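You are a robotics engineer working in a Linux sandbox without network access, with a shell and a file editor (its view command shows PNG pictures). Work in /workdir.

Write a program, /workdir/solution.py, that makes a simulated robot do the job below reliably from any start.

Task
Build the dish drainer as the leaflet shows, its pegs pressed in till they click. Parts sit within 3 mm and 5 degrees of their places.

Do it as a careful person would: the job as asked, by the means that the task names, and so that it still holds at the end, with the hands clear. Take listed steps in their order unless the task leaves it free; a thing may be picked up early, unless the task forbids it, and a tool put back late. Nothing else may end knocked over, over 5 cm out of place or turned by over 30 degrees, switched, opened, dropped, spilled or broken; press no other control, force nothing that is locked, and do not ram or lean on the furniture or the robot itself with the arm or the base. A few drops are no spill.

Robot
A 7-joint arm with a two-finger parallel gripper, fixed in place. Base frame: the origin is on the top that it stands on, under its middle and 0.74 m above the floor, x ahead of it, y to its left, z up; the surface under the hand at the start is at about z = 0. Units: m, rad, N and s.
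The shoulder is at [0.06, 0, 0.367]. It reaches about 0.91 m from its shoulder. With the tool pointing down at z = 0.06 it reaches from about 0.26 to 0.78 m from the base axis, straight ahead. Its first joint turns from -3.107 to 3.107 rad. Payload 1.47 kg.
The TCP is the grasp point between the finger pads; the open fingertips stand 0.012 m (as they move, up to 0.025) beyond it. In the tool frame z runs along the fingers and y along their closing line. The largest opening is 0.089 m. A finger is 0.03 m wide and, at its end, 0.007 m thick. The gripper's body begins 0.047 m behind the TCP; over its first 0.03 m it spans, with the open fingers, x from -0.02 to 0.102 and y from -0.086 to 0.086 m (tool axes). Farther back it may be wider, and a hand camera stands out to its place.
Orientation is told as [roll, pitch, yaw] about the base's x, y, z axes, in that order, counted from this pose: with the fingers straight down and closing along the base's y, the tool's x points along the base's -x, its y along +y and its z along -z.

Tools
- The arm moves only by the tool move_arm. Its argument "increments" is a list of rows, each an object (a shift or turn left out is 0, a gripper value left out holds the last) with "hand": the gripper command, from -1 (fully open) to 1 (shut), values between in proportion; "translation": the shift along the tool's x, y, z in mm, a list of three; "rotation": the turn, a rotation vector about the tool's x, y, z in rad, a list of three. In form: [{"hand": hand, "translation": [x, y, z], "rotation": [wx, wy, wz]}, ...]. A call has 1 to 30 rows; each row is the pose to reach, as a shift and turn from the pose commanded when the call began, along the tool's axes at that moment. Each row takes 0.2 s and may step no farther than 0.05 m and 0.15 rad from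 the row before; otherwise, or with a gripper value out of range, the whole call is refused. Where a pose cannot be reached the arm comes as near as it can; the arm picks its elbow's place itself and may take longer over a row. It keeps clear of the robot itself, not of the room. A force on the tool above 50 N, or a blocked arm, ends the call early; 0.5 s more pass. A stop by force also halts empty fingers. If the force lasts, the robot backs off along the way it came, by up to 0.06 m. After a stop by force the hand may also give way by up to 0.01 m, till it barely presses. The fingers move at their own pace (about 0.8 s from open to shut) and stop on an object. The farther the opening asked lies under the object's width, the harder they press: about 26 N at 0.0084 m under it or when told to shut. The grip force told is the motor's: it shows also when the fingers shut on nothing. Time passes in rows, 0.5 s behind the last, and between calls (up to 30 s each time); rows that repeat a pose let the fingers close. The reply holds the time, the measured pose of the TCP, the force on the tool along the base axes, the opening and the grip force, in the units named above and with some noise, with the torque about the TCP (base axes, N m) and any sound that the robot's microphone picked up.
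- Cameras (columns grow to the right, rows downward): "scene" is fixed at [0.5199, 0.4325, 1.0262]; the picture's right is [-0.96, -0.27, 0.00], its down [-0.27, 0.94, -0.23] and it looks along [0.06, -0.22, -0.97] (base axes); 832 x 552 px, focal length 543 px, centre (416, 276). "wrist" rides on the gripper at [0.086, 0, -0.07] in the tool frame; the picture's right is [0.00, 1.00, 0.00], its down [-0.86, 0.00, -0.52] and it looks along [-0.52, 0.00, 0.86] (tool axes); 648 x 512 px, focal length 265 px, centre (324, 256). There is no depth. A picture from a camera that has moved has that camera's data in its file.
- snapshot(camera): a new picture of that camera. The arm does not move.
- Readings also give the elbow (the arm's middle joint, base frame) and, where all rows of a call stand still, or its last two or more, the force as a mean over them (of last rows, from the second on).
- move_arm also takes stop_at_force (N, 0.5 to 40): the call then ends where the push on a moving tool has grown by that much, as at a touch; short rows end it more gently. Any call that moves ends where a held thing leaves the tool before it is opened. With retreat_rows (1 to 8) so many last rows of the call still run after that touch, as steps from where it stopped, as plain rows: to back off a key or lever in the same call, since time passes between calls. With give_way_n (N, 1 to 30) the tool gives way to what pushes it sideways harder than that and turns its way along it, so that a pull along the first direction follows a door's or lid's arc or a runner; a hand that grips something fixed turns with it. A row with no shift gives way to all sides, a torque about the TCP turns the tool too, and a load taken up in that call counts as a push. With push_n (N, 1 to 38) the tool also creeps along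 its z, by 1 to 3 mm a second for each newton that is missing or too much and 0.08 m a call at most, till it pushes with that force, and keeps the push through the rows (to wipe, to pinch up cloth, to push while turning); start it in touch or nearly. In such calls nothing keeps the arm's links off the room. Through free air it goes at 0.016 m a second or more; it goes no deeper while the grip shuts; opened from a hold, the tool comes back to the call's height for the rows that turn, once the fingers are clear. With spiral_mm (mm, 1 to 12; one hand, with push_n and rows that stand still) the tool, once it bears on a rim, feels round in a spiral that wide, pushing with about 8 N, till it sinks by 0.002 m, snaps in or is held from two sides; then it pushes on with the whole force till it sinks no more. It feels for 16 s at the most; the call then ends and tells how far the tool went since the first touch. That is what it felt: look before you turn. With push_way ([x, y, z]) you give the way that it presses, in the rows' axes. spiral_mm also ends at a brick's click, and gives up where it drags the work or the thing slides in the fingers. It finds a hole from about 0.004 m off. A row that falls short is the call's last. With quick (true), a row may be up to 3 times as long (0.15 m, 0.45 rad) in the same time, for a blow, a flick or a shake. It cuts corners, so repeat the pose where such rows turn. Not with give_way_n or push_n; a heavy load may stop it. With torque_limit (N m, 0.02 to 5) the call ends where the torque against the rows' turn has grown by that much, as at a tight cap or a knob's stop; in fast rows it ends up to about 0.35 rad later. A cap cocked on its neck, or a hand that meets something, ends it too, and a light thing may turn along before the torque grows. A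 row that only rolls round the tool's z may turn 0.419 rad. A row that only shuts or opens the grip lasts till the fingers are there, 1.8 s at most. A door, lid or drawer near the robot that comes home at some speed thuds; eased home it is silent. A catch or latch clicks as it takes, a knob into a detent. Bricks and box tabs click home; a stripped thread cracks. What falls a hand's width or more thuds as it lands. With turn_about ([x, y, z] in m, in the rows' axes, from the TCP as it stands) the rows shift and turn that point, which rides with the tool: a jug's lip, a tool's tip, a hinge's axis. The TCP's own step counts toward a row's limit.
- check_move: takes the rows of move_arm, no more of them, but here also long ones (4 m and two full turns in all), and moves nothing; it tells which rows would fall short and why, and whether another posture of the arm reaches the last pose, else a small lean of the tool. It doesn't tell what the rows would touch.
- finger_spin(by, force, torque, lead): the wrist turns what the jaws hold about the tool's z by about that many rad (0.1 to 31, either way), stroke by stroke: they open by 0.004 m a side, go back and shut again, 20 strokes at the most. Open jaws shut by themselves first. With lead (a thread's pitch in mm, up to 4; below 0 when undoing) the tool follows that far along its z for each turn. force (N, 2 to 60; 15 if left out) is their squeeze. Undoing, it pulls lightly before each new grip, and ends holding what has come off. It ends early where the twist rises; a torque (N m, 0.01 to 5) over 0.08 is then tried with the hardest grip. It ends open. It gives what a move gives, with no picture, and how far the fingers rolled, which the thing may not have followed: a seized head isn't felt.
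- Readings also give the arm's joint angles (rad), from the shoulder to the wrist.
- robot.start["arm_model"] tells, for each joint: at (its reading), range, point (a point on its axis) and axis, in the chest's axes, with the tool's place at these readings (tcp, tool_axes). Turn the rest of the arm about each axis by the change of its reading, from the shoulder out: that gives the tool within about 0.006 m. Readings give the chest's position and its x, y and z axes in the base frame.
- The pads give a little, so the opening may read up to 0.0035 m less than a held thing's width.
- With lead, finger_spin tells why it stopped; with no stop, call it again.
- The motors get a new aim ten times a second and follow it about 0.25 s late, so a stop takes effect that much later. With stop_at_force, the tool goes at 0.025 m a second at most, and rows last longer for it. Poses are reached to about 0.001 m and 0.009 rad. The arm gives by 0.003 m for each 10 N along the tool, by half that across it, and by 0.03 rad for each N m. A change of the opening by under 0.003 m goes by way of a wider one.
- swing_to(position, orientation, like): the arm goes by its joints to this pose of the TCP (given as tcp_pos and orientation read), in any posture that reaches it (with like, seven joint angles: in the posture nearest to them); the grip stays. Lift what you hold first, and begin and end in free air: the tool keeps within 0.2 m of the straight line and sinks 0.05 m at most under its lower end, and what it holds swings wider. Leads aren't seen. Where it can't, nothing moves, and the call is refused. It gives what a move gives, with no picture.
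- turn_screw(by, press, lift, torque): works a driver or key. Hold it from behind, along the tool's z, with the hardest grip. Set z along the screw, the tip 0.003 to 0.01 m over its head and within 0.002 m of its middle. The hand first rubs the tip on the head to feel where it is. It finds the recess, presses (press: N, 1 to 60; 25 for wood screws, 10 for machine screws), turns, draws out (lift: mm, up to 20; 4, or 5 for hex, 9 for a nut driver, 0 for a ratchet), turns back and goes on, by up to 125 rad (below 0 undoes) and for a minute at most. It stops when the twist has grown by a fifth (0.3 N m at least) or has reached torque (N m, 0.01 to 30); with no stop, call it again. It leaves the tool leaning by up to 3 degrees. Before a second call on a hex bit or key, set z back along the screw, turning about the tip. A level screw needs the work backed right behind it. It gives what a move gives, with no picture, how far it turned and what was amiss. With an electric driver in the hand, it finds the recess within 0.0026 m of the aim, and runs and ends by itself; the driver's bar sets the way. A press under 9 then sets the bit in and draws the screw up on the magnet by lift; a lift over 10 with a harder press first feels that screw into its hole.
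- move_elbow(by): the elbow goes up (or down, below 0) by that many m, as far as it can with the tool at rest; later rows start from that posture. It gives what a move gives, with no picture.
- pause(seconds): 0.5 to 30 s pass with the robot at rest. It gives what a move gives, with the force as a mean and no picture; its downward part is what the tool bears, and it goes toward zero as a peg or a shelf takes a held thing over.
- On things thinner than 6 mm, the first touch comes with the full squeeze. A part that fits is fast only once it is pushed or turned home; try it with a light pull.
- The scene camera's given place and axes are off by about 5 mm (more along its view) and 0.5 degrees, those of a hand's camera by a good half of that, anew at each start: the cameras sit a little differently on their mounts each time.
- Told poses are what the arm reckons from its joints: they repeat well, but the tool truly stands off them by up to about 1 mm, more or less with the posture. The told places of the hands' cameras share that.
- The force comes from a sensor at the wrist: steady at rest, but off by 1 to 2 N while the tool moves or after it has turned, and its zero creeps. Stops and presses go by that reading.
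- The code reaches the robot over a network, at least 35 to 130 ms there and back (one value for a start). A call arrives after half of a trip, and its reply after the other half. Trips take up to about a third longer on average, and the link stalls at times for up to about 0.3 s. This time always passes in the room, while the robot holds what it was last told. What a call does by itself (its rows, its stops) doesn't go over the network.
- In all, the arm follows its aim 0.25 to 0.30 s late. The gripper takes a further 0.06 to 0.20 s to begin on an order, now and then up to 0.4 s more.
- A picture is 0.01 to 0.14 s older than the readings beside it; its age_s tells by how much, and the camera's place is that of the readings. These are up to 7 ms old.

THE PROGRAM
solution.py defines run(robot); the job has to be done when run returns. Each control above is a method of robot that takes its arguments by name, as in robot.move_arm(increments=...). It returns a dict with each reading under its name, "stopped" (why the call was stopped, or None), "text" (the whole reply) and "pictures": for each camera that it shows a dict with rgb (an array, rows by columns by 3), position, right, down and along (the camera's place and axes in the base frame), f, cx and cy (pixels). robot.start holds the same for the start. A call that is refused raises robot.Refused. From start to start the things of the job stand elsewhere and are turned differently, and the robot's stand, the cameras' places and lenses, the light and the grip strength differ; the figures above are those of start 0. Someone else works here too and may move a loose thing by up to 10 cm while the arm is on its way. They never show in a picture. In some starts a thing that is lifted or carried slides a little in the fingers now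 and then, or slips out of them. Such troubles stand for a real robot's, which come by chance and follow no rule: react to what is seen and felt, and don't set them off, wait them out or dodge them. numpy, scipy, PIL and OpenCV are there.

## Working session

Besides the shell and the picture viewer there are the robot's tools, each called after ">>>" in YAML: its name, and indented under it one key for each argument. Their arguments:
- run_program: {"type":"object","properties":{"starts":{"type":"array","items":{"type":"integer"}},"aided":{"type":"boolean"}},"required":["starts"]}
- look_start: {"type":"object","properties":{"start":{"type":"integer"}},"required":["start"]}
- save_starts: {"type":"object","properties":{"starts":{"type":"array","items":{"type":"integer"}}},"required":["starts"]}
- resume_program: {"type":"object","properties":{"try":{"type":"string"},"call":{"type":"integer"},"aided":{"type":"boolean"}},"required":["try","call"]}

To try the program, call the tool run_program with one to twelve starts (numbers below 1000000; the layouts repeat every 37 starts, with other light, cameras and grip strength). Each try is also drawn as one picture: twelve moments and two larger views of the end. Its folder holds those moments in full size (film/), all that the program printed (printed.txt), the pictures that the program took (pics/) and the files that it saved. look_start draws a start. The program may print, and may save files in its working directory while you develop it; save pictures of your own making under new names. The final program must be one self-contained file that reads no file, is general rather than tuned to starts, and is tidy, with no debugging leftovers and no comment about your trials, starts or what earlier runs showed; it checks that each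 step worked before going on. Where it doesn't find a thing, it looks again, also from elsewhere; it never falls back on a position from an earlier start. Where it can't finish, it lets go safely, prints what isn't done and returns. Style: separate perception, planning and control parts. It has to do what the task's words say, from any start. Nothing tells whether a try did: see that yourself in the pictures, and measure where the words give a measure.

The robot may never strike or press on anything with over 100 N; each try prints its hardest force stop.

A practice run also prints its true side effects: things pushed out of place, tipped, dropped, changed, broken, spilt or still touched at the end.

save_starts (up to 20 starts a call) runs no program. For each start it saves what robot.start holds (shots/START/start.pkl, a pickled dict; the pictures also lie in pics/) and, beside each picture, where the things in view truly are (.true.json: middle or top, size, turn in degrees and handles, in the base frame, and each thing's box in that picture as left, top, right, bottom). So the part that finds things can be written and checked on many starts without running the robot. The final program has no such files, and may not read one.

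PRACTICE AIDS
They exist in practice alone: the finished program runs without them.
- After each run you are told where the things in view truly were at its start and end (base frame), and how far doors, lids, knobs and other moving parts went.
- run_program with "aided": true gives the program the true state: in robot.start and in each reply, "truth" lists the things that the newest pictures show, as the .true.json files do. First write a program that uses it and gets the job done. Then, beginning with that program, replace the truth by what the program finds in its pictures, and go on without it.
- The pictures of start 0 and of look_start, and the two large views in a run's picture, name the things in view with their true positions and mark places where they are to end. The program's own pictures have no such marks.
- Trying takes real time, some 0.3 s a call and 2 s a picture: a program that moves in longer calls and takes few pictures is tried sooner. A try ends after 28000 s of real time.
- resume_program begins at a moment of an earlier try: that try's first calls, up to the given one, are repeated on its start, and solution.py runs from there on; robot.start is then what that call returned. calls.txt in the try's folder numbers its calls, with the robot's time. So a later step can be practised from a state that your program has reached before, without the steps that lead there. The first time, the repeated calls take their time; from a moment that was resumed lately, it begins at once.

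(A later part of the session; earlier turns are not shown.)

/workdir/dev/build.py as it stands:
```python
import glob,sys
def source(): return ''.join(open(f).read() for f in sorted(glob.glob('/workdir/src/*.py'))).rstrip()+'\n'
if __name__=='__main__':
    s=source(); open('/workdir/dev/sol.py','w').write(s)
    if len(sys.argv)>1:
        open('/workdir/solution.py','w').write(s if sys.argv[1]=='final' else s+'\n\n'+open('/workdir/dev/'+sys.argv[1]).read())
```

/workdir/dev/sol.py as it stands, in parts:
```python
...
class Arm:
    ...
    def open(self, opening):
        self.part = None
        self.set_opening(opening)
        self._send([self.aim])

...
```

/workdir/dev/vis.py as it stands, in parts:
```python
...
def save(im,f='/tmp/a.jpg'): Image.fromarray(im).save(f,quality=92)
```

>>> run_program:
  starts: [1001,1002,1003,1004,1005,1006,1007,1008]
  aided: false

```text
start 1001: the program ran to its end; ended at 421 s after 284 calls; force stops 0; side effects: none; picture: runs/037_start1001/film.png
truly, at the start (base frame, m): slotted rail middle [0.33, -0.02, 0.022], turned -90.0 degrees; slotted rail middle [0.494, 0.187, 0.014], turned 177.0 degrees; plate fin middle [0.87, -0.005, 0.048], turned -180.0 degrees; plate fin middle [0.836, -0.005, 0.048], turned -180.0 degrees; plate fin middle [0.802, -0.005, 0.048], turned -180.0 degrees; plate fin middle [0.768, -0.005, 0.048], turned -180.0 degrees; plate fin middle [0.734, -0.005, 0.048], turned -180.0 degrees; cutlery pot middle [0.269, -0.094, 0.056], turned 66.0 degrees; cup peg middle [0.43, 0.132, 0.054], turned -180.0 degrees; cup peg middle [0.372, 0.132, 0.054], turned -180.0 degrees; cup peg middle [0.314, 0.132, 0.054], turned -180.0 degrees; cup peg middle [0.256, 0.132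, 0.054], turned -180.0 degrees; cup peg middle [0.198, 0.132, 0.054], turned -180.0 degrees; dish drainer leaflet middle [0.514, -0.286, 0.133], turned 175.0 degrees; drainer base middle [0.53, -0.02, 0.024], turned -180.0 degrees; grey work board middle [0.53, 0.015, 0.016], turned -180.0 degrees
truly, at the end (base frame, m): slotted rail middle [0.57, -0.092, 0.037], turned 0.0 degrees; slotted rail middle [0.57, -0.011, 0.037], turned 180.0 degrees; plate fin middle [0.638, -0.052, 0.066], turned 180.0 degrees; plate fin middle [0.604, -0.051, 0.066], turned 180.0 degrees; plate fin middle [0.57, -0.052, 0.066], turned 180.0 degrees; plate fin middle [0.536, -0.051, 0.066], turned 180.0 degrees; plate fin middle [0.502, -0.051, 0.066], turned 180.0 degrees; cutlery pot middle [0.421, -0.06, 0.071], turned 81.0 degrees; cup peg middle [0.647, 0.054, 0.069], turned 167.0 degrees; cup peg middle [0.589, 0.054, 0.069], turned 149.0 degrees; cup peg middle [0.53, 0.054, 0.069], turned 149.0 degrees; cup peg middle [0.472, 0.054, 0.069], turned 164.0 degrees; cup peg middle [0.415, 0.054, 0.069], turned 151.0 degrees; drainer base middle [0.53, -0.02, 0.024], turned -180.0 degrees; grey work board middle [0.53, 0.015, 0.016], turned -180.0 degrees; dish drainer leaflet middle [0.514, -0.286, 0.133], turned 175.0 degrees
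The drainer is built.

start 1002: the program ran to its end; ended at 433 s after 282 calls; force stops 0; side effects: none; picture: runs/037_start1002/film.png
truly, at the start (base frame, m): slotted rail middle [0.33, 0.03, 0.022], turned -90.0 degrees; slotted rail middle [0.272, 0.03, 0.022], turned -90.0 degrees; plate fin middle [0.87, 0.045, 0.048], turned -180.0 degrees; plate fin middle [0.836, 0.045, 0.048], turned -180.0 degrees; plate fin middle [0.802, 0.045, 0.048], turned -180.0 degrees; plate fin middle [0.768, 0.045, 0.048], turned -180.0 degrees; plate fin middle [0.734, 0.045, 0.048], turned -180.0 degrees; cutlery pot middle [0.198, 0.005, 0.056], turned -180.0 degrees; cup peg middle [0.43, 0.182, 0.054], turned -180.0 degrees; cup peg middle [0.372, 0.182, 0.054], turned -180.0 degrees; cup peg middle [0.314, 0.182, 0.054], turned -180.0 degrees; cup peg middle [0.256, 0.182, 0.054], turned -180.0 degrees; cup peg middle [0.198, 0.182, 0.054], turned -180.0 degrees; dish drainer leaflet middle [0.542, -0.231, 0.133], turned 172.0 degrees; drainer base middle [0.53, 0.03, 0.024], turned -180.0 degrees; grey work board middle [0.53, 0.065, 0.016], turned -180.0 degrees
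truly, at the end (base frame, m): slotted rail middle [0.57, -0.042, 0.037], turned 180.0 degrees; slotted rail middle [0.57, 0.039, 0.037], turned 0.0 degrees; plate fin middle [0.638, -0.001, 0.066], turned 180.0 degrees; plate fin middle [0.605, -0.001, 0.066], turned -180.0 degrees; plate fin middle [0.571, -0.001, 0.066], turned -180.0 degrees; plate fin middle [0.537, -0.001, 0.066], turned -180.0 degrees; plate fin middle [0.503, -0.001, 0.066], turned -180.0 degrees; cutlery pot middle [0.421, -0.01, 0.071], turned 135.0 degrees; cup peg middle [0.647, 0.104, 0.069], turned 165.0 degrees; cup peg middle [0.589, 0.104, 0.069], turned 164.0 degrees; cup peg middle [0.531, 0.104, 0.069], turned 164.0 degrees; cup peg middle [0.473, 0.104, 0.069], turned 150.0 degrees; cup peg middle [0.415, 0.104, 0.069], turned 136.0 degrees; drainer base middle [0.53, 0.03, 0.024], turned 180.0 degrees; grey work board middle [0.53, 0.065, 0.016], turned -180.0 degrees; dish drainer leaflet middle [0.542, -0.231, 0.133], turned 172.0 degrees
The drainer is built.

start 1003: the program ran to its end; ended at 478 s after 314 calls; force stops 0; side effects: none; picture: runs/037_start1003/film.png
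truly, at the start (base frame, m): slotted rail middle [0.33, 0.03, 0.022], turned -90.0 degrees; slotted rail middle [0.272, 0.03, 0.022], turned -90.0 degrees; plate fin middle [0.87, 0.045, 0.048], turned -180.0 degrees; plate fin middle [0.836, 0.045, 0.048], turned -180.0 degrees; plate fin middle [0.802, 0.045, 0.048], turned -180.0 degrees; plate fin middle [0.768, 0.045, 0.048], turned -180.0 degrees; plate fin middle [0.734, 0.045, 0.048], turned -180.0 degrees; cutlery pot middle [0.198, 0.005, 0.056], turned -180.0 degrees; cup peg middle [0.43, 0.182, 0.054], turned -180.0 degrees; cup peg middle [0.372, 0.182, 0.054], turned -180.0 degrees; cup peg middle [0.314, 0.182, 0.054], turned -180.0 degrees; cup peg middle [0.256, 0.182, 0.054], turned -180.0 degrees; cup peg middle [0.198, 0.182, 0.054], turned -180.0 degrees; dish drainer leaflet middle [0.454, -0.208, 0.133], turned -179.0 degrees; drainer base middle [0.53, 0.03, 0.024], turned -180.0 degrees; grey work board middle [0.53, 0.065, 0.016], turned -180.0 degrees
truly, at the end (base frame, m): slotted rail middle [0.57, -0.042, 0.037], turned 180.0 degrees; slotted rail middle [0.57, 0.039, 0.037], turned 0.0 degrees; plate fin middle [0.638, -0.001, 0.066], turned -180.0 degrees; plate fin middle [0.605, -0.002, 0.066], turned -180.0 degrees; plate fin middle [0.571, -0.001, 0.066], turned -180.0 degrees; plate fin middle [0.537, -0.001, 0.066], turned -180.0 degrees; plate fin middle [0.503, -0.001, 0.066], turned -180.0 degrees; cutlery pot middle [0.421, -0.011, 0.071], turned 135.0 degrees; cup peg middle [0.646, 0.104, 0.069], turned 164.0 degrees; cup peg middle [0.588, 0.104, 0.07], turned 164.0 degrees; cup peg middle [0.531, 0.104, 0.069], turned 164.0 degrees; cup peg middle [0.473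, 0.104, 0.069], turned 150.0 degrees; cup peg middle [0.415, 0.104, 0.069], turned 136.0 degrees; drainer base middle [0.53, 0.03, 0.024], turned -180.0 degrees; grey work board middle [0.53, 0.065, 0.016], turned -180.0 degrees; dish drainer leaflet middle [0.454, -0.208, 0.133], turned -179.0 degrees
Looking again: the fin is stuck.
The drainer is built.

start 1004: the program ran to its end; ended at 409 s after 280 calls; force stops 0; side effects: none; picture: runs/037_start1004/film.png
truly, at the start (base frame, m): slotted rail middle [0.33, 0.03, 0.022], turned -90.0 degrees; slotted rail middle [0.272, 0.03, 0.022], turned -90.0 degrees; plate fin middle [0.87, 0.045, 0.048], turned -180.0 degrees; plate fin middle [0.836, 0.045, 0.048], turned -180.0 degrees; plate fin middle [0.802, 0.045, 0.048], turned -180.0 degrees; plate fin middle [0.768, 0.045, 0.048], turned -180.0 degrees; plate fin middle [0.734, 0.045, 0.048], turned -180.0 degrees; cutlery pot middle [0.198, 0.005, 0.056], turned -180.0 degrees; cup peg middle [0.43, 0.182, 0.054], turned -180.0 degrees; cup peg middle [0.372, 0.182, 0.054], turned -180.0 degrees; cup peg middle [0.314, 0.182, 0.054], turned -180.0 degrees; cup peg middle [0.256, 0.182, 0.054], turned -180.0 degrees; cup peg middle [0.198, 0.182, 0.054], turned -180.0 degrees; grey work board middle [0.53, 0.065, 0.016], turned -180.0 degrees; drainer base middle [0.53, 0.03, 0.024], turned -180.0 degrees
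truly, at the end (base frame, m): slotted rail middle [0.57, -0.042, 0.037], turned -180.0 degrees; slotted rail middle [0.57, 0.039, 0.037], turned 0.0 degrees; plate fin middle [0.638, -0.001, 0.066], turned -180.0 degrees; plate fin middle [0.604, -0.001, 0.066], turned -180.0 degrees; plate fin middle [0.57, -0.001, 0.066], turned -180.0 degrees; plate fin middle [0.536, -0.001, 0.066], turned -180.0 degrees; plate fin middle [0.502, -0.001, 0.066], turned -180.0 degrees; cutlery pot middle [0.421, -0.01, 0.071], turned 135.0 degrees; cup peg middle [0.646, 0.104, 0.069], turned 164.0 degrees; cup peg middle [0.589, 0.104, 0.069], turned 165.0 degrees; cup peg middle [0.53, 0.104, 0.069], turned 164.0 degrees; cup peg middle [0.473, 0.104, 0.069], turned 150.0 degrees; cup peg middle [0.415, 0.104, 0.069], turned 150.0 degrees; drainer base middle [0.53, 0.03, 0.024], turned -180.0 degrees; grey work board middle [0.53, 0.065, 0.016], turned -180.0 degrees; dish drainer leaflet middle [0.528, -0.273, 0.133], turned 179.0 degrees
The drainer is built.

start 1005: the program ran to its end; ended at 425 s after 279 calls; force stops 0; side effects: none; picture: runs/037_start1005/film.png
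truly, at the start (base frame, m): slotted rail middle [0.33, 0.08, 0.022], turned -90.0 degrees; slotted rail middle [0.278, -0.021, 0.022], turned -87.0 degrees; plate fin middle [0.87, 0.095, 0.048], turned -180.0 degrees; plate fin middle [0.836, 0.095, 0.048], turned -180.0 degrees; plate fin middle [0.802, 0.095, 0.048], turned -180.0 degrees; plate fin middle [0.768, 0.095, 0.048], turned -180.0 degrees; plate fin middle [0.734, 0.095, 0.048], turned -180.0 degrees; cutlery pot middle [0.198, 0.055, 0.056], turned -180.0 degrees; cup peg middle [0.43, 0.232, 0.054], turned -180.0 degrees; cup peg middle [0.372, 0.232, 0.054], turned -180.0 degrees; cup peg middle [0.314, 0.232, 0.054], turned -180.0 degrees; cup peg middle [0.256, 0.232, 0.054], turned -180.0 degrees; cup peg middle [0.198, 0.232, 0.054], turned -180.0 degrees; drainer base middle [0.53, 0.08, 0.024], turned -180.0 degrees; grey work board middle [0.53, 0.115, 0.016], turned -180.0 degrees; dish drainer leaflet middle [0.611, -0.171, 0.133], turned 178.0 degrees
truly, at the end (base frame, m): slotted rail middle [0.571, 0.008, 0.037], turned -180.0 degrees; slotted rail middle [0.571, 0.089, 0.037], turned -180.0 degrees; plate fin middle [0.639, 0.049, 0.066], turned -180.0 degrees; plate fin middle [0.605, 0.049, 0.066], turned -180.0 degrees; plate fin middle [0.571, 0.049, 0.066], turned -180.0 degrees; plate fin middle [0.537, 0.049, 0.066], turned -180.0 degrees; plate fin middle [0.503, 0.049, 0.066], turned 180.0 degrees; cutlery pot middle [0.421, 0.04, 0.071], turned 121.0 degrees; cup peg middle [0.646, 0.154, 0.069], turned 165.0 degrees; cup peg middle [0.589, 0.154, 0.069], turned 164.0 degrees; cup peg middle [0.531, 0.154, 0.069], turned 150.0 degrees; cup peg middle [0.473,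 0.154, 0.069], turned 151.0 degrees; cup peg middle [0.415, 0.154, 0.069], turned 151.0 degrees; drainer base middle [0.53, 0.08, 0.024], turned -180.0 degrees; grey work board middle [0.53, 0.115, 0.016], turned -180.0 degrees; dish drainer leaflet middle [0.611, -0.171, 0.133], turned 178.0 degrees
The drainer is built.

start 1006: the program ran to its end; ended at 425 s after 278 calls; force stops 0; side effects: none; picture: runs/037_start1006/film.png
truly, at the start (base frame, m): slotted rail middle [0.33, 0.03, 0.022], turned -90.0 degrees; slotted rail middle [0.282, -0.03, 0.022], turned -91.0 degrees; plate fin middle [0.87, 0.045, 0.048], turned 180.0 degrees; plate fin middle [0.836, 0.045, 0.048], turned 180.0 degrees; plate fin middle [0.802, 0.045, 0.048], turned 180.0 degrees; plate fin middle [0.768, 0.045, 0.048], turned 180.0 degrees; plate fin middle [0.734, 0.045, 0.048], turned 180.0 degrees; cutlery pot middle [0.22, -0.105, 0.053], turned -2.0 degrees; cup peg middle [0.43, 0.182, 0.054], turned 180.0 degrees; cup peg middle [0.372, 0.182, 0.054], turned 180.0 degrees; cup peg middle [0.314, 0.182, 0.054], turned 180.0 degrees; cup peg middle [0.256, 0.182, 0.054], turned 180.0 degrees; cup peg middle [0.198, 0.182, 0.054], turned 180.0 degrees; grey work board middle [0.53, 0.065, 0.016], turned 180.0 degrees; drainer base middle [0.53, 0.03, 0.024], turned 180.0 degrees
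truly, at the end (base frame, m): slotted rail middle [0.571, -0.042, 0.037], turned -180.0 degrees; slotted rail middle [0.57, 0.039, 0.037], turned 0.0 degrees; plate fin middle [0.639, -0.001, 0.066], turned -180.0 degrees; plate fin middle [0.605, -0.001, 0.066], turned -180.0 degrees; plate fin middle [0.571, -0.001, 0.066], turned -180.0 degrees; plate fin middle [0.537, -0.001, 0.066], turned -180.0 degrees; plate fin middle [0.503, -0.001, 0.066], turned -180.0 degrees; cutlery pot middle [0.421, -0.01, 0.071], turned -47.0 degrees; cup peg middle [0.647, 0.105, 0.069], turned 163.0 degrees; cup peg middle [0.589, 0.104, 0.069], turned 163.0 degrees; cup peg middle [0.531, 0.104, 0.069], turned 164.0 degrees; cup peg middle [0.473, 0.104, 0.069], turned 150.0 degrees; cup peg middle [0.414, 0.104, 0.069], turned 136.0 degrees; drainer base middle [0.53, 0.03, 0.024], turned -180.0 degrees; grey work board middle [0.53, 0.065, 0.016], turned -180.0 degrees; dish drainer leaflet middle [0.531, -0.272, 0.133], turned 177.0 degrees
The drainer is built.

start 1007: the program ran to its end; ended at 427 s after 277 calls; force stops 0; side effects: none; picture: runs/037_start1007/film.png
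truly, at the start (base frame, m): slotted rail middle [0.33, 0.08, 0.022], turned -90.0 degrees; slotted rail middle [0.272, 0.08, 0.022], turned -90.0 degrees; plate fin middle [0.87, 0.095, 0.048], turned -180.0 degrees; plate fin middle [0.836, 0.095, 0.048], turned -180.0 degrees; plate fin middle [0.802, 0.095, 0.048], turned -180.0 degrees; plate fin middle [0.768, 0.095, 0.048], turned -180.0 degrees; plate fin middle [0.734, 0.095, 0.048], turned -180.0 degrees; cutlery pot middle [0.198, 0.055, 0.056], turned -180.0 degrees; cup peg middle [0.43, 0.232, 0.054], turned -180.0 degrees; cup peg middle [0.372, 0.232, 0.054], turned -180.0 degrees; cup peg middle [0.314, 0.232, 0.054], turned -180.0 degrees; cup peg middle [0.256, 0.232, 0.054], turned -180.0 degrees; cup peg middle [0.198, 0.232, 0.054], turned -180.0 degrees; dish drainer leaflet middle [0.628, -0.221, 0.133], turned 169.0 degrees; drainer base middle [0.53, 0.08, 0.024], turned -180.0 degrees; grey work board middle [0.53, 0.115, 0.016], turned -180.0 degrees
truly, at the end (base frame, m): slotted rail middle [0.57, 0.009, 0.037], turned 180.0 degrees; slotted rail middle [0.571, 0.089, 0.037], turned 0.0 degrees; plate fin middle [0.639, 0.049, 0.066], turned 180.0 degrees; plate fin middle [0.605, 0.049, 0.066], turned -180.0 degrees; plate fin middle [0.571, 0.049, 0.066], turned 180.0 degrees; plate fin middle [0.537, 0.049, 0.066], turned 180.0 degrees; plate fin middle [0.502, 0.049, 0.066], turned 180.0 degrees; cutlery pot middle [0.421, 0.04, 0.071], turned 120.0 degrees; cup peg middle [0.647, 0.155, 0.069], turned 163.0 degrees; cup peg middle [0.589, 0.154, 0.069], turned 164.0 degrees; cup peg middle [0.531, 0.154, 0.069], turned 150.0 degrees; cup peg middle [0.473, 0.154, 0.069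], turned 151.0 degrees; cup peg middle [0.415, 0.155, 0.069], turned 151.0 degrees; drainer base middle [0.53, 0.08, 0.024], turned -180.0 degrees; grey work board middle [0.53, 0.115, 0.016], turned -180.0 degrees; dish drainer leaflet middle [0.628, -0.221, 0.133], turned 169.0 degrees
The drainer is built.

start 1008: the program ran to its end; ended at 411 s after 281 calls; force stops 0; side effects: none; picture: runs/037_start1008/film.png
truly, at the start (base frame, m): slotted rail middle [0.33, 0.03, 0.022], turned -90.0 degrees; slotted rail middle [0.272, 0.03, 0.022], turned -90.0 degrees; plate fin middle [0.87, 0.045, 0.048], turned -180.0 degrees; plate fin middle [0.836, 0.045, 0.048], turned -180.0 degrees; plate fin middle [0.802, 0.045, 0.048], turned -180.0 degrees; plate fin middle [0.768, 0.045, 0.048], turned -180.0 degrees; plate fin middle [0.734, 0.045, 0.048], turned -180.0 degrees; cutlery pot middle [0.198, 0.005, 0.056], turned -180.0 degrees; cup peg middle [0.43, 0.182, 0.054], turned -180.0 degrees; cup peg middle [0.372, 0.182, 0.054], turned -180.0 degrees; cup peg middle [0.314, 0.182, 0.054], turned -180.0 degrees; cup peg middle [0.256, 0.182, 0.054], turned -180.0 degrees; cup peg middle [0.198, 0.182, 0.054], turned -180.0 degrees; drainer base middle [0.53, 0.03, 0.024], turned -180.0 degrees; grey work board middle [0.53, 0.065, 0.016], turned -180.0 degrees
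truly, at the end (base frame, m): slotted rail middle [0.57, -0.042, 0.037], turned 180.0 degrees; slotted rail middle [0.57, 0.039, 0.037], turned 0.0 degrees; plate fin middle [0.638, -0.001, 0.066], turned -180.0 degrees; plate fin middle [0.604, -0.001, 0.066], turned 180.0 degrees; plate fin middle [0.569, -0.001, 0.066], turned 180.0 degrees; plate fin middle [0.536, -0.001, 0.066], turned 180.0 degrees; plate fin middle [0.502, -0.001, 0.066], turned 180.0 degrees; cutlery pot middle [0.421, -0.011, 0.071], turned 135.0 degrees; cup peg middle [0.646, 0.104, 0.069], turned 164.0 degrees; cup peg middle [0.589, 0.104, 0.07], turned 164.0 degrees; cup peg middle [0.53, 0.104, 0.069], turned 163.0 degrees; cup peg middle [0.472, 0.104, 0.069], turned 150.0 degrees; cup peg middle [0.415, 0.104, 0.069], turned 137.0 degrees; drainer base middle [0.53, 0.03, 0.024], turned -180.0 degrees; grey work board middle [0.53, 0.065, 0.016], turned -180.0 degrees; dish drainer leaflet middle [0.537, -0.278, 0.133], turned -165.0 degrees
The drainer is built.
```

View /workdir/runs/037_start1003/film.png

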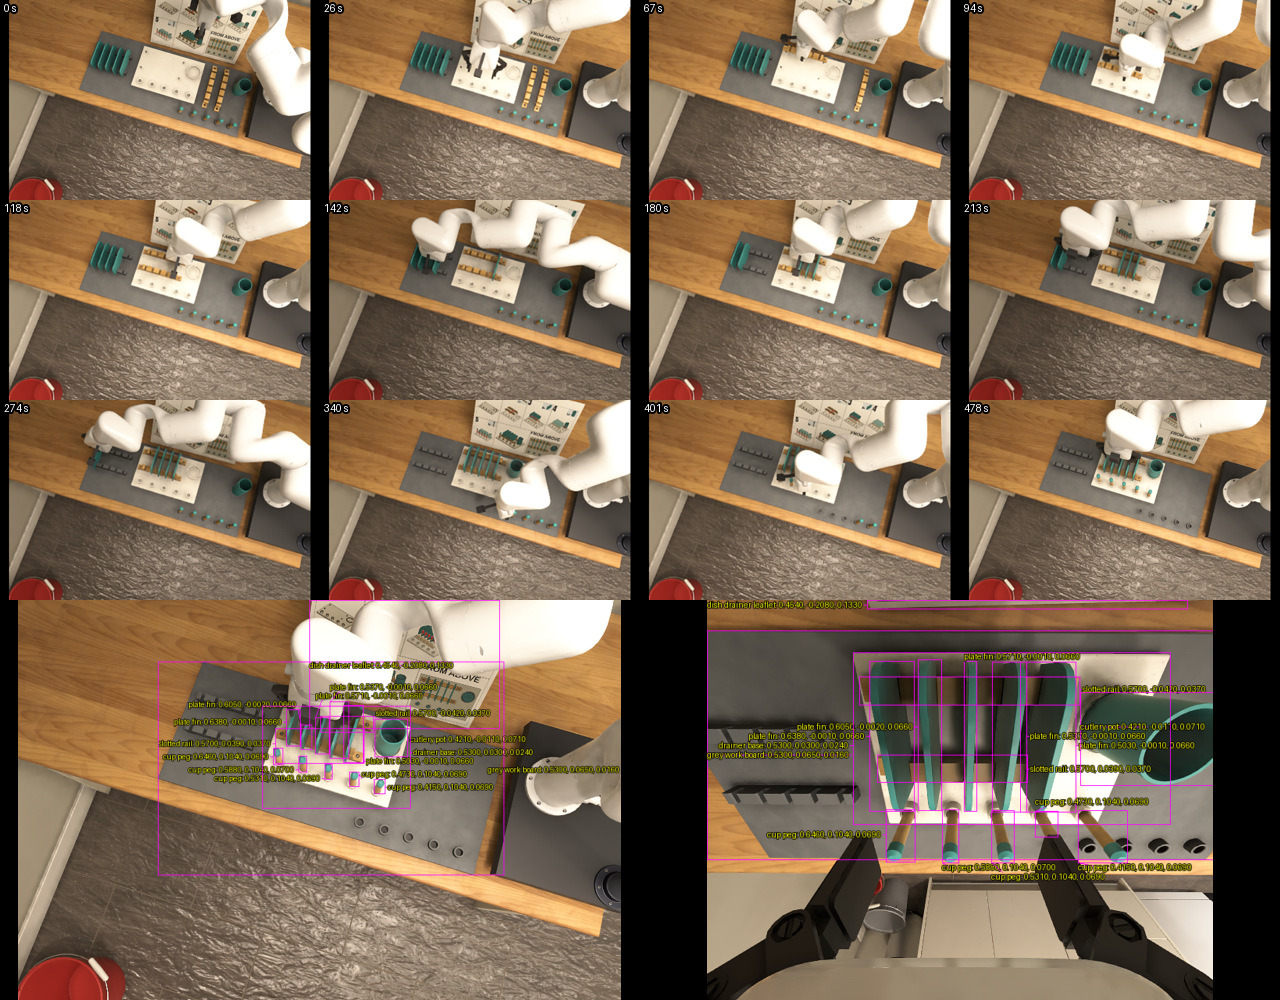

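```bash
cd /workdir/runs; ls 037_start1003; head -30 037_start1003/calls.txt | cut -c1-220; for d in 037_*; do echo $d $(grep -ci "snap\b" $d/calls.txt) $(grep -ci thud $d/calls.txt); done
```

```text
calls.txt
film
film.png
pics
printed.txt
solution.py
1 1.0 s move_arm
2 4.3 s swing_to
3 4.4 s snapshot
4 7.7 s swing_to
5 9.1 s move_arm
6 9.2 s snapshot
7 12.0 s swing_to
8 13.0 s move_arm
9 13.1 s snapshot
10 14.9 s swing_to
11 15.0 s snapshot
12 16.2 s move_arm
13 17.7 s swing_to
14 17.8 s snapshot
15 20.5 s swing_to
16 20.6 s snapshot
17 23.1 s swing_to
18 23.2 s snapshot
19 25.0 s swing_to
20 26.1 s move_arm
21 26.2 s snapshot
22 27.1 s move_arm
23 30.3 s swing_to
24 30.4 s snapshot
25 51.3 s move_arm
26 53.8 s swing_to
27 55.2 s move_arm
28 55.4 s snapshot
29 56.6 s move_arm
30 58.5 s move_arm
037_start1001 0 0
037_start1002 0 0
037_start1003 0 0
037_start1004 0 0
037_start1005 0 0
037_start1006 0 0
037_start1007 0 0
037_start1008 0 0
```

```bash
cd /workdir/runs/037_start1003; awk '$2>200 && $2<300' calls.txt; ls pics | tr '\n' ' '; ls film; sed -n 1,60p ../../src/60_control.py >/dev/null
```

```text
126 201.5 s move_arm
127 202.7 s move_arm
128 205.2 s move_arm
129 206.5 s move_arm
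130 209.1 s swing_to
131 209.2 s snapshot
132 212.0 s swing_to
133 213.0 s move_arm
134 213.1 s snapshot
135 215.0 s swing_to
136 215.1 s snapshot
137 216.3 s move_arm
138 217.9 s swing_to
139 218.0 s snapshot
140 220.7 s swing_to
141 220.8 s snapshot
142 223.3 s swing_to
143 223.4 s snapshot
144 226.1 s swing_to
145 227.9 s move_arm
146 228.0 s snapshot
147 229.0 s move_arm
148 232.2 s swing_to
149 232.3 s snapshot
150 241.4 s move_arm
151 244.1 s swing_to
152 245.3 s move_arm
153 245.4 s snapshot
154 247.5 s move_arm
155 249.3 s move_arm
156 250.6 s move_arm
157 251.6 s move_arm
158 253.6 s move_arm
159 257.0 s move_arm
160 257.1 s snapshot
161 258.2 s move_arm
162 260.6 s move_arm
163 261.5 s move_arm
164 262.5 s move_arm
165 263.9 s move_arm
166 264.9 s move_arm
167 266.0 s swing_to
168 266.1 s snapshot
169 269.9 s move_arm
170 274.1 s swing_to
171 275.7 s move_arm
172 277.4 s move_arm
173 277.5 s snapshot
174 278.7 s move_arm
175 280.8 s move_arm
176 282.5 s move_arm
177 283.6 s move_arm
178 286.4 s move_arm
179 289.5 s move_arm
180 289.6 s snapshot
181 290.7 s move_arm
182 291.5 s move_arm
183 294.2 s move_arm
184 295.5 s move_arm
185 296.7 s move_arm
186 297.7 s move_arm
187 298.9 s swing_to
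188 299.0 s snapshot
000_scene.json 000_scene.png 000_wrist.json 000_wrist.png 003_wrist.json 003_wrist.png 007_wrist.json 007_wrist.png 011_wrist.json 011_wrist.png 013_wrist.json 013_wrist.png 016_wrist.json 016_wrist.png 019_wrist.json 019_wrist.png 021_wrist.json 021_wrist.png 025_wrist.json 025_wrist.png 028_wrist.json 028_wrist.png 033_wrist.json 033_wrist.png 041_wrist.json 041_wrist.png 049_wrist.json 049_wrist.png 054_wrist.json 054_wrist.png 062_wrist.json 062_wrist.png 070_wrist.json 070_wrist.png 074_wrist.json 074_wrist.png 082_wrist.json 082_wrist.png 092_wrist.json 092_wrist.png 098_wrist.json 098_wrist.png 105_wrist.json 105_wrist.png 113_wrist.json 113_wrist.png 119_wrist.json 119_wrist.png 127_wrist.json 127_wrist.png 138_wrist.json 138_wrist.png 143_wrist.json 143_wrist.png 155_wrist.json 155_wrist.png 159_wrist.json 159_wrist.png 161_wrist.json 161_wrist.png 164_wrist.json 164_wrist.png 166_wrist.json 166_wrist.png 168_wrist.json 168_wrist.png 172_wrist.json 172_wrist.png 175_wrist.json 175_wrist.png 180_wrist.json 180_wrist.png 188_wrist.json 188_wrist.png 196_wrist.json 196_wrist.png 202_wrist.json 202_wrist.png 210_wrist.json 210_wrist.png 218_wrist.json 218_wrist.png 223_wrist.json 223_wrist.png 229_wrist.json 229_wrist.png 238_wrist.json 238_wrist.png 242_wrist.json 242_wrist.png 249_wrist.json 249_wrist.png 259_wrist.json 259_wrist.png 264_wrist.json 264_wrist.png 270_wrist.json 270_wrist.png 280_wrist.json 280_wrist.png 284_wrist.json 284_wrist.png 290_wrist.json 290_wrist.png 301_wrist.json 301_wrist.png 305_wrist.json 305_wrist.png 312_wrist.json 312_wrist.png 323_wrist.json 323_wrist.png 327_wrist.json 327_wrist.png 334_wrist.json 334_wrist.png 345_wrist.json 345_wrist.png 349_wrist.json 349_wrist.png 351_wrist.json 351_wrist.png 353_wrist.json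 353_wrist.png 00_0s.png
01_26s.png
02_67s.png
03_94s.png
04_118s.png
05_142s.png
06_180s.png
07_213s.png
08_274s.png
09_340s.png
10_401s.png
11_478s.png
```

```bash
cd /workdir/runs/037_start1003; sed -n 108,131p calls.txt; python3 - <<'E'
from PIL import Image
fs=['127','138','143','155']
ims=[Image.open(f'pics/{f}_wrist.png') for f in fs]
w,h=ims[0].size
m=Image.new('RGB',(2*w,2*h))
for i,im in enumerate(ims): m.paste(im,((i%2)*w,(i//2)*h))
m.save('/tmp/m1003.png')
E
cat /workdir/dev/mkres.py; cat /workdir/dev/hooks.py
```

```text
108 177.0 s move_arm
109 179.7 s move_arm
110 180.6 s move_arm
111 181.4 s move_arm
112 182.4 s move_arm
113 183.7 s move_arm
114 184.6 s move_arm
115 185.7 s swing_to
116 185.8 s snapshot
117 188.9 s move_arm
118 190.7 s swing_to
119 192.3 s move_arm
120 192.5 s snapshot
121 193.7 s move_arm
122 195.7 s move_arm
123 197.0 s move_arm
124 198.6 s move_arm
125 199.5 s move_arm
126 201.5 s move_arm
127 202.7 s move_arm
128 205.2 s move_arm
129 206.5 s move_arm
130 209.1 s swing_to
131 209.2 s snapshot
"""mkres.py RUN CALL N : dev build that restores the scene as last known before CALL and stops after N plans"""
import sys,pickle,re,subprocess
ALL=[]
for k in range(1,len(sys.argv),3):
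    run,call,n=sys.argv[k],int(sys.argv[k+1]),int(sys.argv[k+2])
    ev=pickle.load(open(f'/workdir/runs/{run}/dump.pkl','rb'))[1]; L=open(f'/workdir/runs/{run}/log.txt').read().split('\n')
    e=[int(m.group(2)) for l in L for m in [re.search(r' c(\d+) .*(?:PLAN|FOUND) e(\d+)',l)] if m and int(m.group(1))<=call][-1]
    t=[float(m.group(1)) for l in L for m in [re.match(r' *([\d.]+) c(\d+) ',l)] if m and int(m.group(2))<=call][-1]
    st=ev[e][2] if ev[e][0]=='find' else ev[e][1]
    ALL.append(dict(t=t,n=n,mount=st['mount'].tolist(),bodies=[(a,T.tolist()) for a,T in st['bodies']]))
src=open('/workdir/dev/hooks.py').read()+f'''
_ALL={ALL!r}; _ST={{}}
_init0=Builder.__init__
def _init(self,robot):
    _ST.update(min(_ALL,key=lambda s:abs(s['t']-robot.start['t']))); _log('RESUME',_ST['t'],robot.start['t'])
    _init0(self,robot); sc=self.scene; sc.mount.error=np.array(_ST['mount']); SH={{s.name:s for s in (BASE,RAIL,FIN,POT,PEG,COMB,PEG_HOLDER)}}
    for a,T in _ST['bodies']:
        b=Body(SH[a],np.array(T))
        if a=='base': sc.base=b
        else: (sc.parts if b.shape in STEPS else sc.holders).append(b)
    self.observer.calibrated=True
Builder.__init__=_init
class _Stop(BaseException): pass
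_so=Builder.seat_one; _cnt=[0]
def _seat_one(self,shape):
    _cnt[0]+=1
    if _cnt[0]>_ST['n']: raise _Stop()
    _so(self,shape); _log('SEATED')
    if _cnt[0]>=_ST['n']: raise _Stop()
Builder.seat_one=_seat_one
_run2=run
def run(robot):
    try: _run2(robot)
    except _Stop: pass
'''
open('/workdir/dev/hooks_res.py','w').write(src); subprocess.run(['/workdir/dev/py','build.py','hooks_res.py'],cwd='/workdir/dev')
# ---------------------------------------------------------------- development hooks
import sys as _sys, time as _time, pickle as _pickle, traceback as _tb, builtins as _bi
_L=open('log.txt','w'); _T0=_time.process_time(); _S={'truth':[],'n':0,'t':0,'calls':0}
_NM={'rail':'slotted rail','fin':'plate fin','pot':'cutlery pot','peg':'cup peg','base':'drainer base'}
def _log(*a): _bi.print('%5.1f c%d cpu%3.0f'%(_S['t'],_S['calls'],_time.process_time()-_T0),*a,file=_L,flush=True)
def print(*a): _log('PRINT',*a)
def _p(T): return '%s %s'%(np.round(T[:3,3]*1000,1).tolist(),np.round(rotvec_of(T[:3,:3])/DEG,1).tolist())
def _err(b):
    c=[t for t in _S['truth'] if t['name']==_NM.get(b.shape.name)]
    if not c: return ''
    t=min(c,key=lambda t:np.linalg.norm(b.middle-t['centre']))
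    return 'err %s tilt %.1f/%s'%(np.round((b.middle-t['centre'])*1000,1).tolist(),math.degrees(math.acos(min(1,b.pose[2,2]))),t['tilt'])
class _Robot:
    def __init__(s,r): s.r=r; s.start=r.start; s.Refused=r.Refused
    def __getattr__(s,n):
        def f(**k):
            r=getattr(s.r,n)(**k); _S['calls']+=1
            if r.get('truth'): _S['truth']=r['truth']
            if 't' in r and r['t'] is not None: _S['t']=r['t']
            if n=='snapshot': _S['n']+=1; _S['pic']=r['pictures']
            elif n!='check_move':
                ex=[l.replace('the force on the tool changed by as much as was asked','FORCE').split('; the commanded')[0][:150] for l in r['text'].split('\n') if not l.startswith(('t:','tcp_pos','orient','ft_','wrist_t','width','gripper_f','joint','elbow','chest','mean')) and l]
                _log('   .',n[:5],len(k.get('increments',[])),{a:b for a,b in k.items() if a in('stop_at_force','push_n','spiral_mm','give_way_n')} or '',r['tcp_pos'],'F',r['ft_force'],'w',r['width'],r['gripper_force'],'q3',r['joint angles'][2],*ex)
            return r
        return f
_views=[]; _RAW=open('raw.bin','wb')
def _stash(a): o=_RAW.tell(); _RAW.write(np.ascontiguousarray(a,np.uint8).tobytes()); _RAW.flush(); return (o,a.shape)
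def _wrap(owner,name,after,before=None):
    f=owner[name] if isinstance(owner,dict) else getattr(owner,name)
    def g(*a,**k):
        if before: before(*a,**k)
        r=f(*a,**k)
        if after: after(r,*a,**k)
        return r
    if isinstance(owner,dict): owner[name]=g
    else: setattr(owner,name,g)
def _onlook(v,arm,m):
    v.n=len(_views); _views.append(dict(pic=dict(_S['pic']['wrist'],rgb=_stash(_S['pic']['wrist']['rgb'])),tool=v.tool,w=arm.opening,truth=_S['truth'],call=_S['calls']))
_wrap(Arm,'look',_onlook)
_events=[]
def _state(sc): return dict(mount=sc.mount.error,bodies=[(b.shape.name,b.pose) for b in sc.others() if b is not None])
def _pre_refit(b,views,others,*a,**k): _S['pre']=b.pose
def _onrefit(r,b,views,others,leeway,*a,**k):
    d=inverse(_S['pre'])@b.pose
    if _sys._getframe(2).f_code.co_name in('refit_held','<listcomp>') or (b.shape is BASE and _S.get('lastbase')==_S['calls']): return
    if b.shape is BASE: _S['lastbase']=_S['calls']
    _events.append(('refit',[v.n for v in views],b.shape.name,_S['pre'],b.pose,[(o.shape.name,o.pose) for o in others],views[0].mount.error,leeway))
    _log('REFIT e%d'%(len(_events)-1),_sys._getframe(3).f_code.co_name,b.shape.name,'%.2f'%r,'d',np.round((b.middle-apply(_S['pre'],b.shape.middle))*1000,1).tolist(),np.round(rotvec_of(d[:3,:3])/DEG,1).tolist(),_err(b))
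_wrap(globals(),'refit',_onrefit,_pre_refit)
_wrap(Scene,'calibrate',lambda r,s,*a:_log('CALIB',r,_p(s.base.pose),'mount',_p(s.mount.error)))
def _onfind(r,s,views,*a,**k):
    _events.append(('find',[v.n for v in views],_state(s)))
    _log('FOUND e%d'%(len(_events)-1),{sh.name:s.missing(sh) for sh in STEPS if s.missing(sh)})
    key=[(id(b),b.pose.tobytes()) for b in s.parts]
    if key!=_S.get('key'):
        al={(t['name'],tuple(t['centre'])):t for v in views for t in _views[v.n]['truth']}; keep=_S['truth']; _S['truth']=list(al.values())
        for b in s.parts: _log('     ',b.shape.name,'%.2f'%likeness(b,views,s.others(b)),np.round(b.middle*1000).tolist(),_err(b))
        _S['truth']=keep
    _S['key']=key
_wrap(Scene,'find_parts',_onfind)
def _onplan(r,pl,shape):
    if isinstance(r,Drag): return _log('PLAN e%d DRAG'%(len(_events)-1),r.part.shape.name,np.round(r.part.middle*1000).tolist(),_p(r.poses[0]),'to',np.round(r.poses[-1][:3,3]*1000).tolist())
    part=r.part; g=r.grasp; yl=lambda T:(lambda y,l:(round(y/DEG),np.round(l[:2]/DEG).tolist()))(*pl.kinematics.yaw_and_lean(T))
    _log('PLAN e%d'%(len(_events)-1),part.shape.name,np.round(part.middle*1000).tolist(),'hold',np.round(g.hold[:3,3]*1000).tolist(),'depth %.0f cant %.0f open %.0f'%(g.depth/MM,g.cant/DEG,g.opening/MM),'pick',yl(part.pose@g.entry),'place',yl(r.goal@g.hold),'' if r.seat in SEATS else 'STOPOVER %s'%_p(r.seat.pose))
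_wrap(Planner,'next_plan',_onplan,lambda pl,shape:_events.append(('plan',_state(pl.scene))))
def _oninspect(r,b):
    out=[]
    for s in SEATS:
        for p in b.scene.parts:
            if b.scene.sits_in(p,s,0.02,0.3):
                o,a=misfit(p,b.scene.seat_pose(s)); out.append('%s%s/%.1f'%(p.shape.name,np.round(o*1000,1).tolist(),a/DEG))
    _log('INSPECT',*out)
_wrap(Observer,'inspect',_oninspect)
_wrap(Handler,'insert',lambda r,b,p,*a,**k:_log('INSERT',r,p.part.shape.name,np.round(misfit(p.part,b.scene.seat_pose(p.seat))[0]*1000,1).tolist(),'clicked' if b.arm.clicked else ''))
def _onhand(r,part,view,others,*a):
    _events.append(('refit',[view.n],part.shape.name,_S['preh'],part.pose,[(o.shape.name,o.pose) for o in others],view.mount.error,None))
    _log('HELD e%d'%(len(_events)-1),part.shape.name,'%.2f'%likeness(part,[view],others),'d',np.round((part.middle-apply(_S['preh'],part.shape.middle))*1000,1).tolist(),_err(part))
_wrap(globals(),'refit_held',_onhand,lambda part,*a:_S.update(preh=part.pose))
_wrap(Scene,'follow_board',lambda r,s,*a:(not r or np.linalg.norm(s.base.middle-_S['preb'])>0.002) and _log('BOARD',r,np.round((s.base.middle-_S['preb'])*1000,1).tolist(),_err(s.base)),lambda s,*a:_S.update(preb=s.base.middle))
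def _onobs(v,o):
    if o.scene.base is None: return
    for t in _S['truth']:
        c=[b for b in o.scene.others() if _NM.get(b.shape.name)==t['name']]
        if c and t['name']!='drainer base' and not o.arm.part:
            d=min(np.linalg.norm(b.middle-t['centre']) for b in c); k=(t['name'],tuple(t['centre']))
            if d>0.009 and k not in _S: _S[k]=1; _log('TRUTH elsewhere',t['name'],t['centre'],t['yaw'],t['tilt'])
_wrap(Observer,'look',_onobs)
def _onsend(r,arm,poses,**k):
    _L.seek(_L.tell()-1); _L.write(' lag %s\n'%np.round((arm.pose-arm.aim)[:3,3]*1000,1).tolist())
_wrap(Arm,'_send',_onsend)
_wrap(Arm,'swing',_onsend)
_run=run
def run(robot):
    try: _run(_Robot(robot))
    except Exception: _log(_tb.format_exc()); _bi.print(_tb.format_exc()[-600:])
    finally: _log('END'); _pickle.dump((_views,_events,{k:v for k,v in robot.start.items() if k!='pictures'}),open('dump.pkl','wb'))
```

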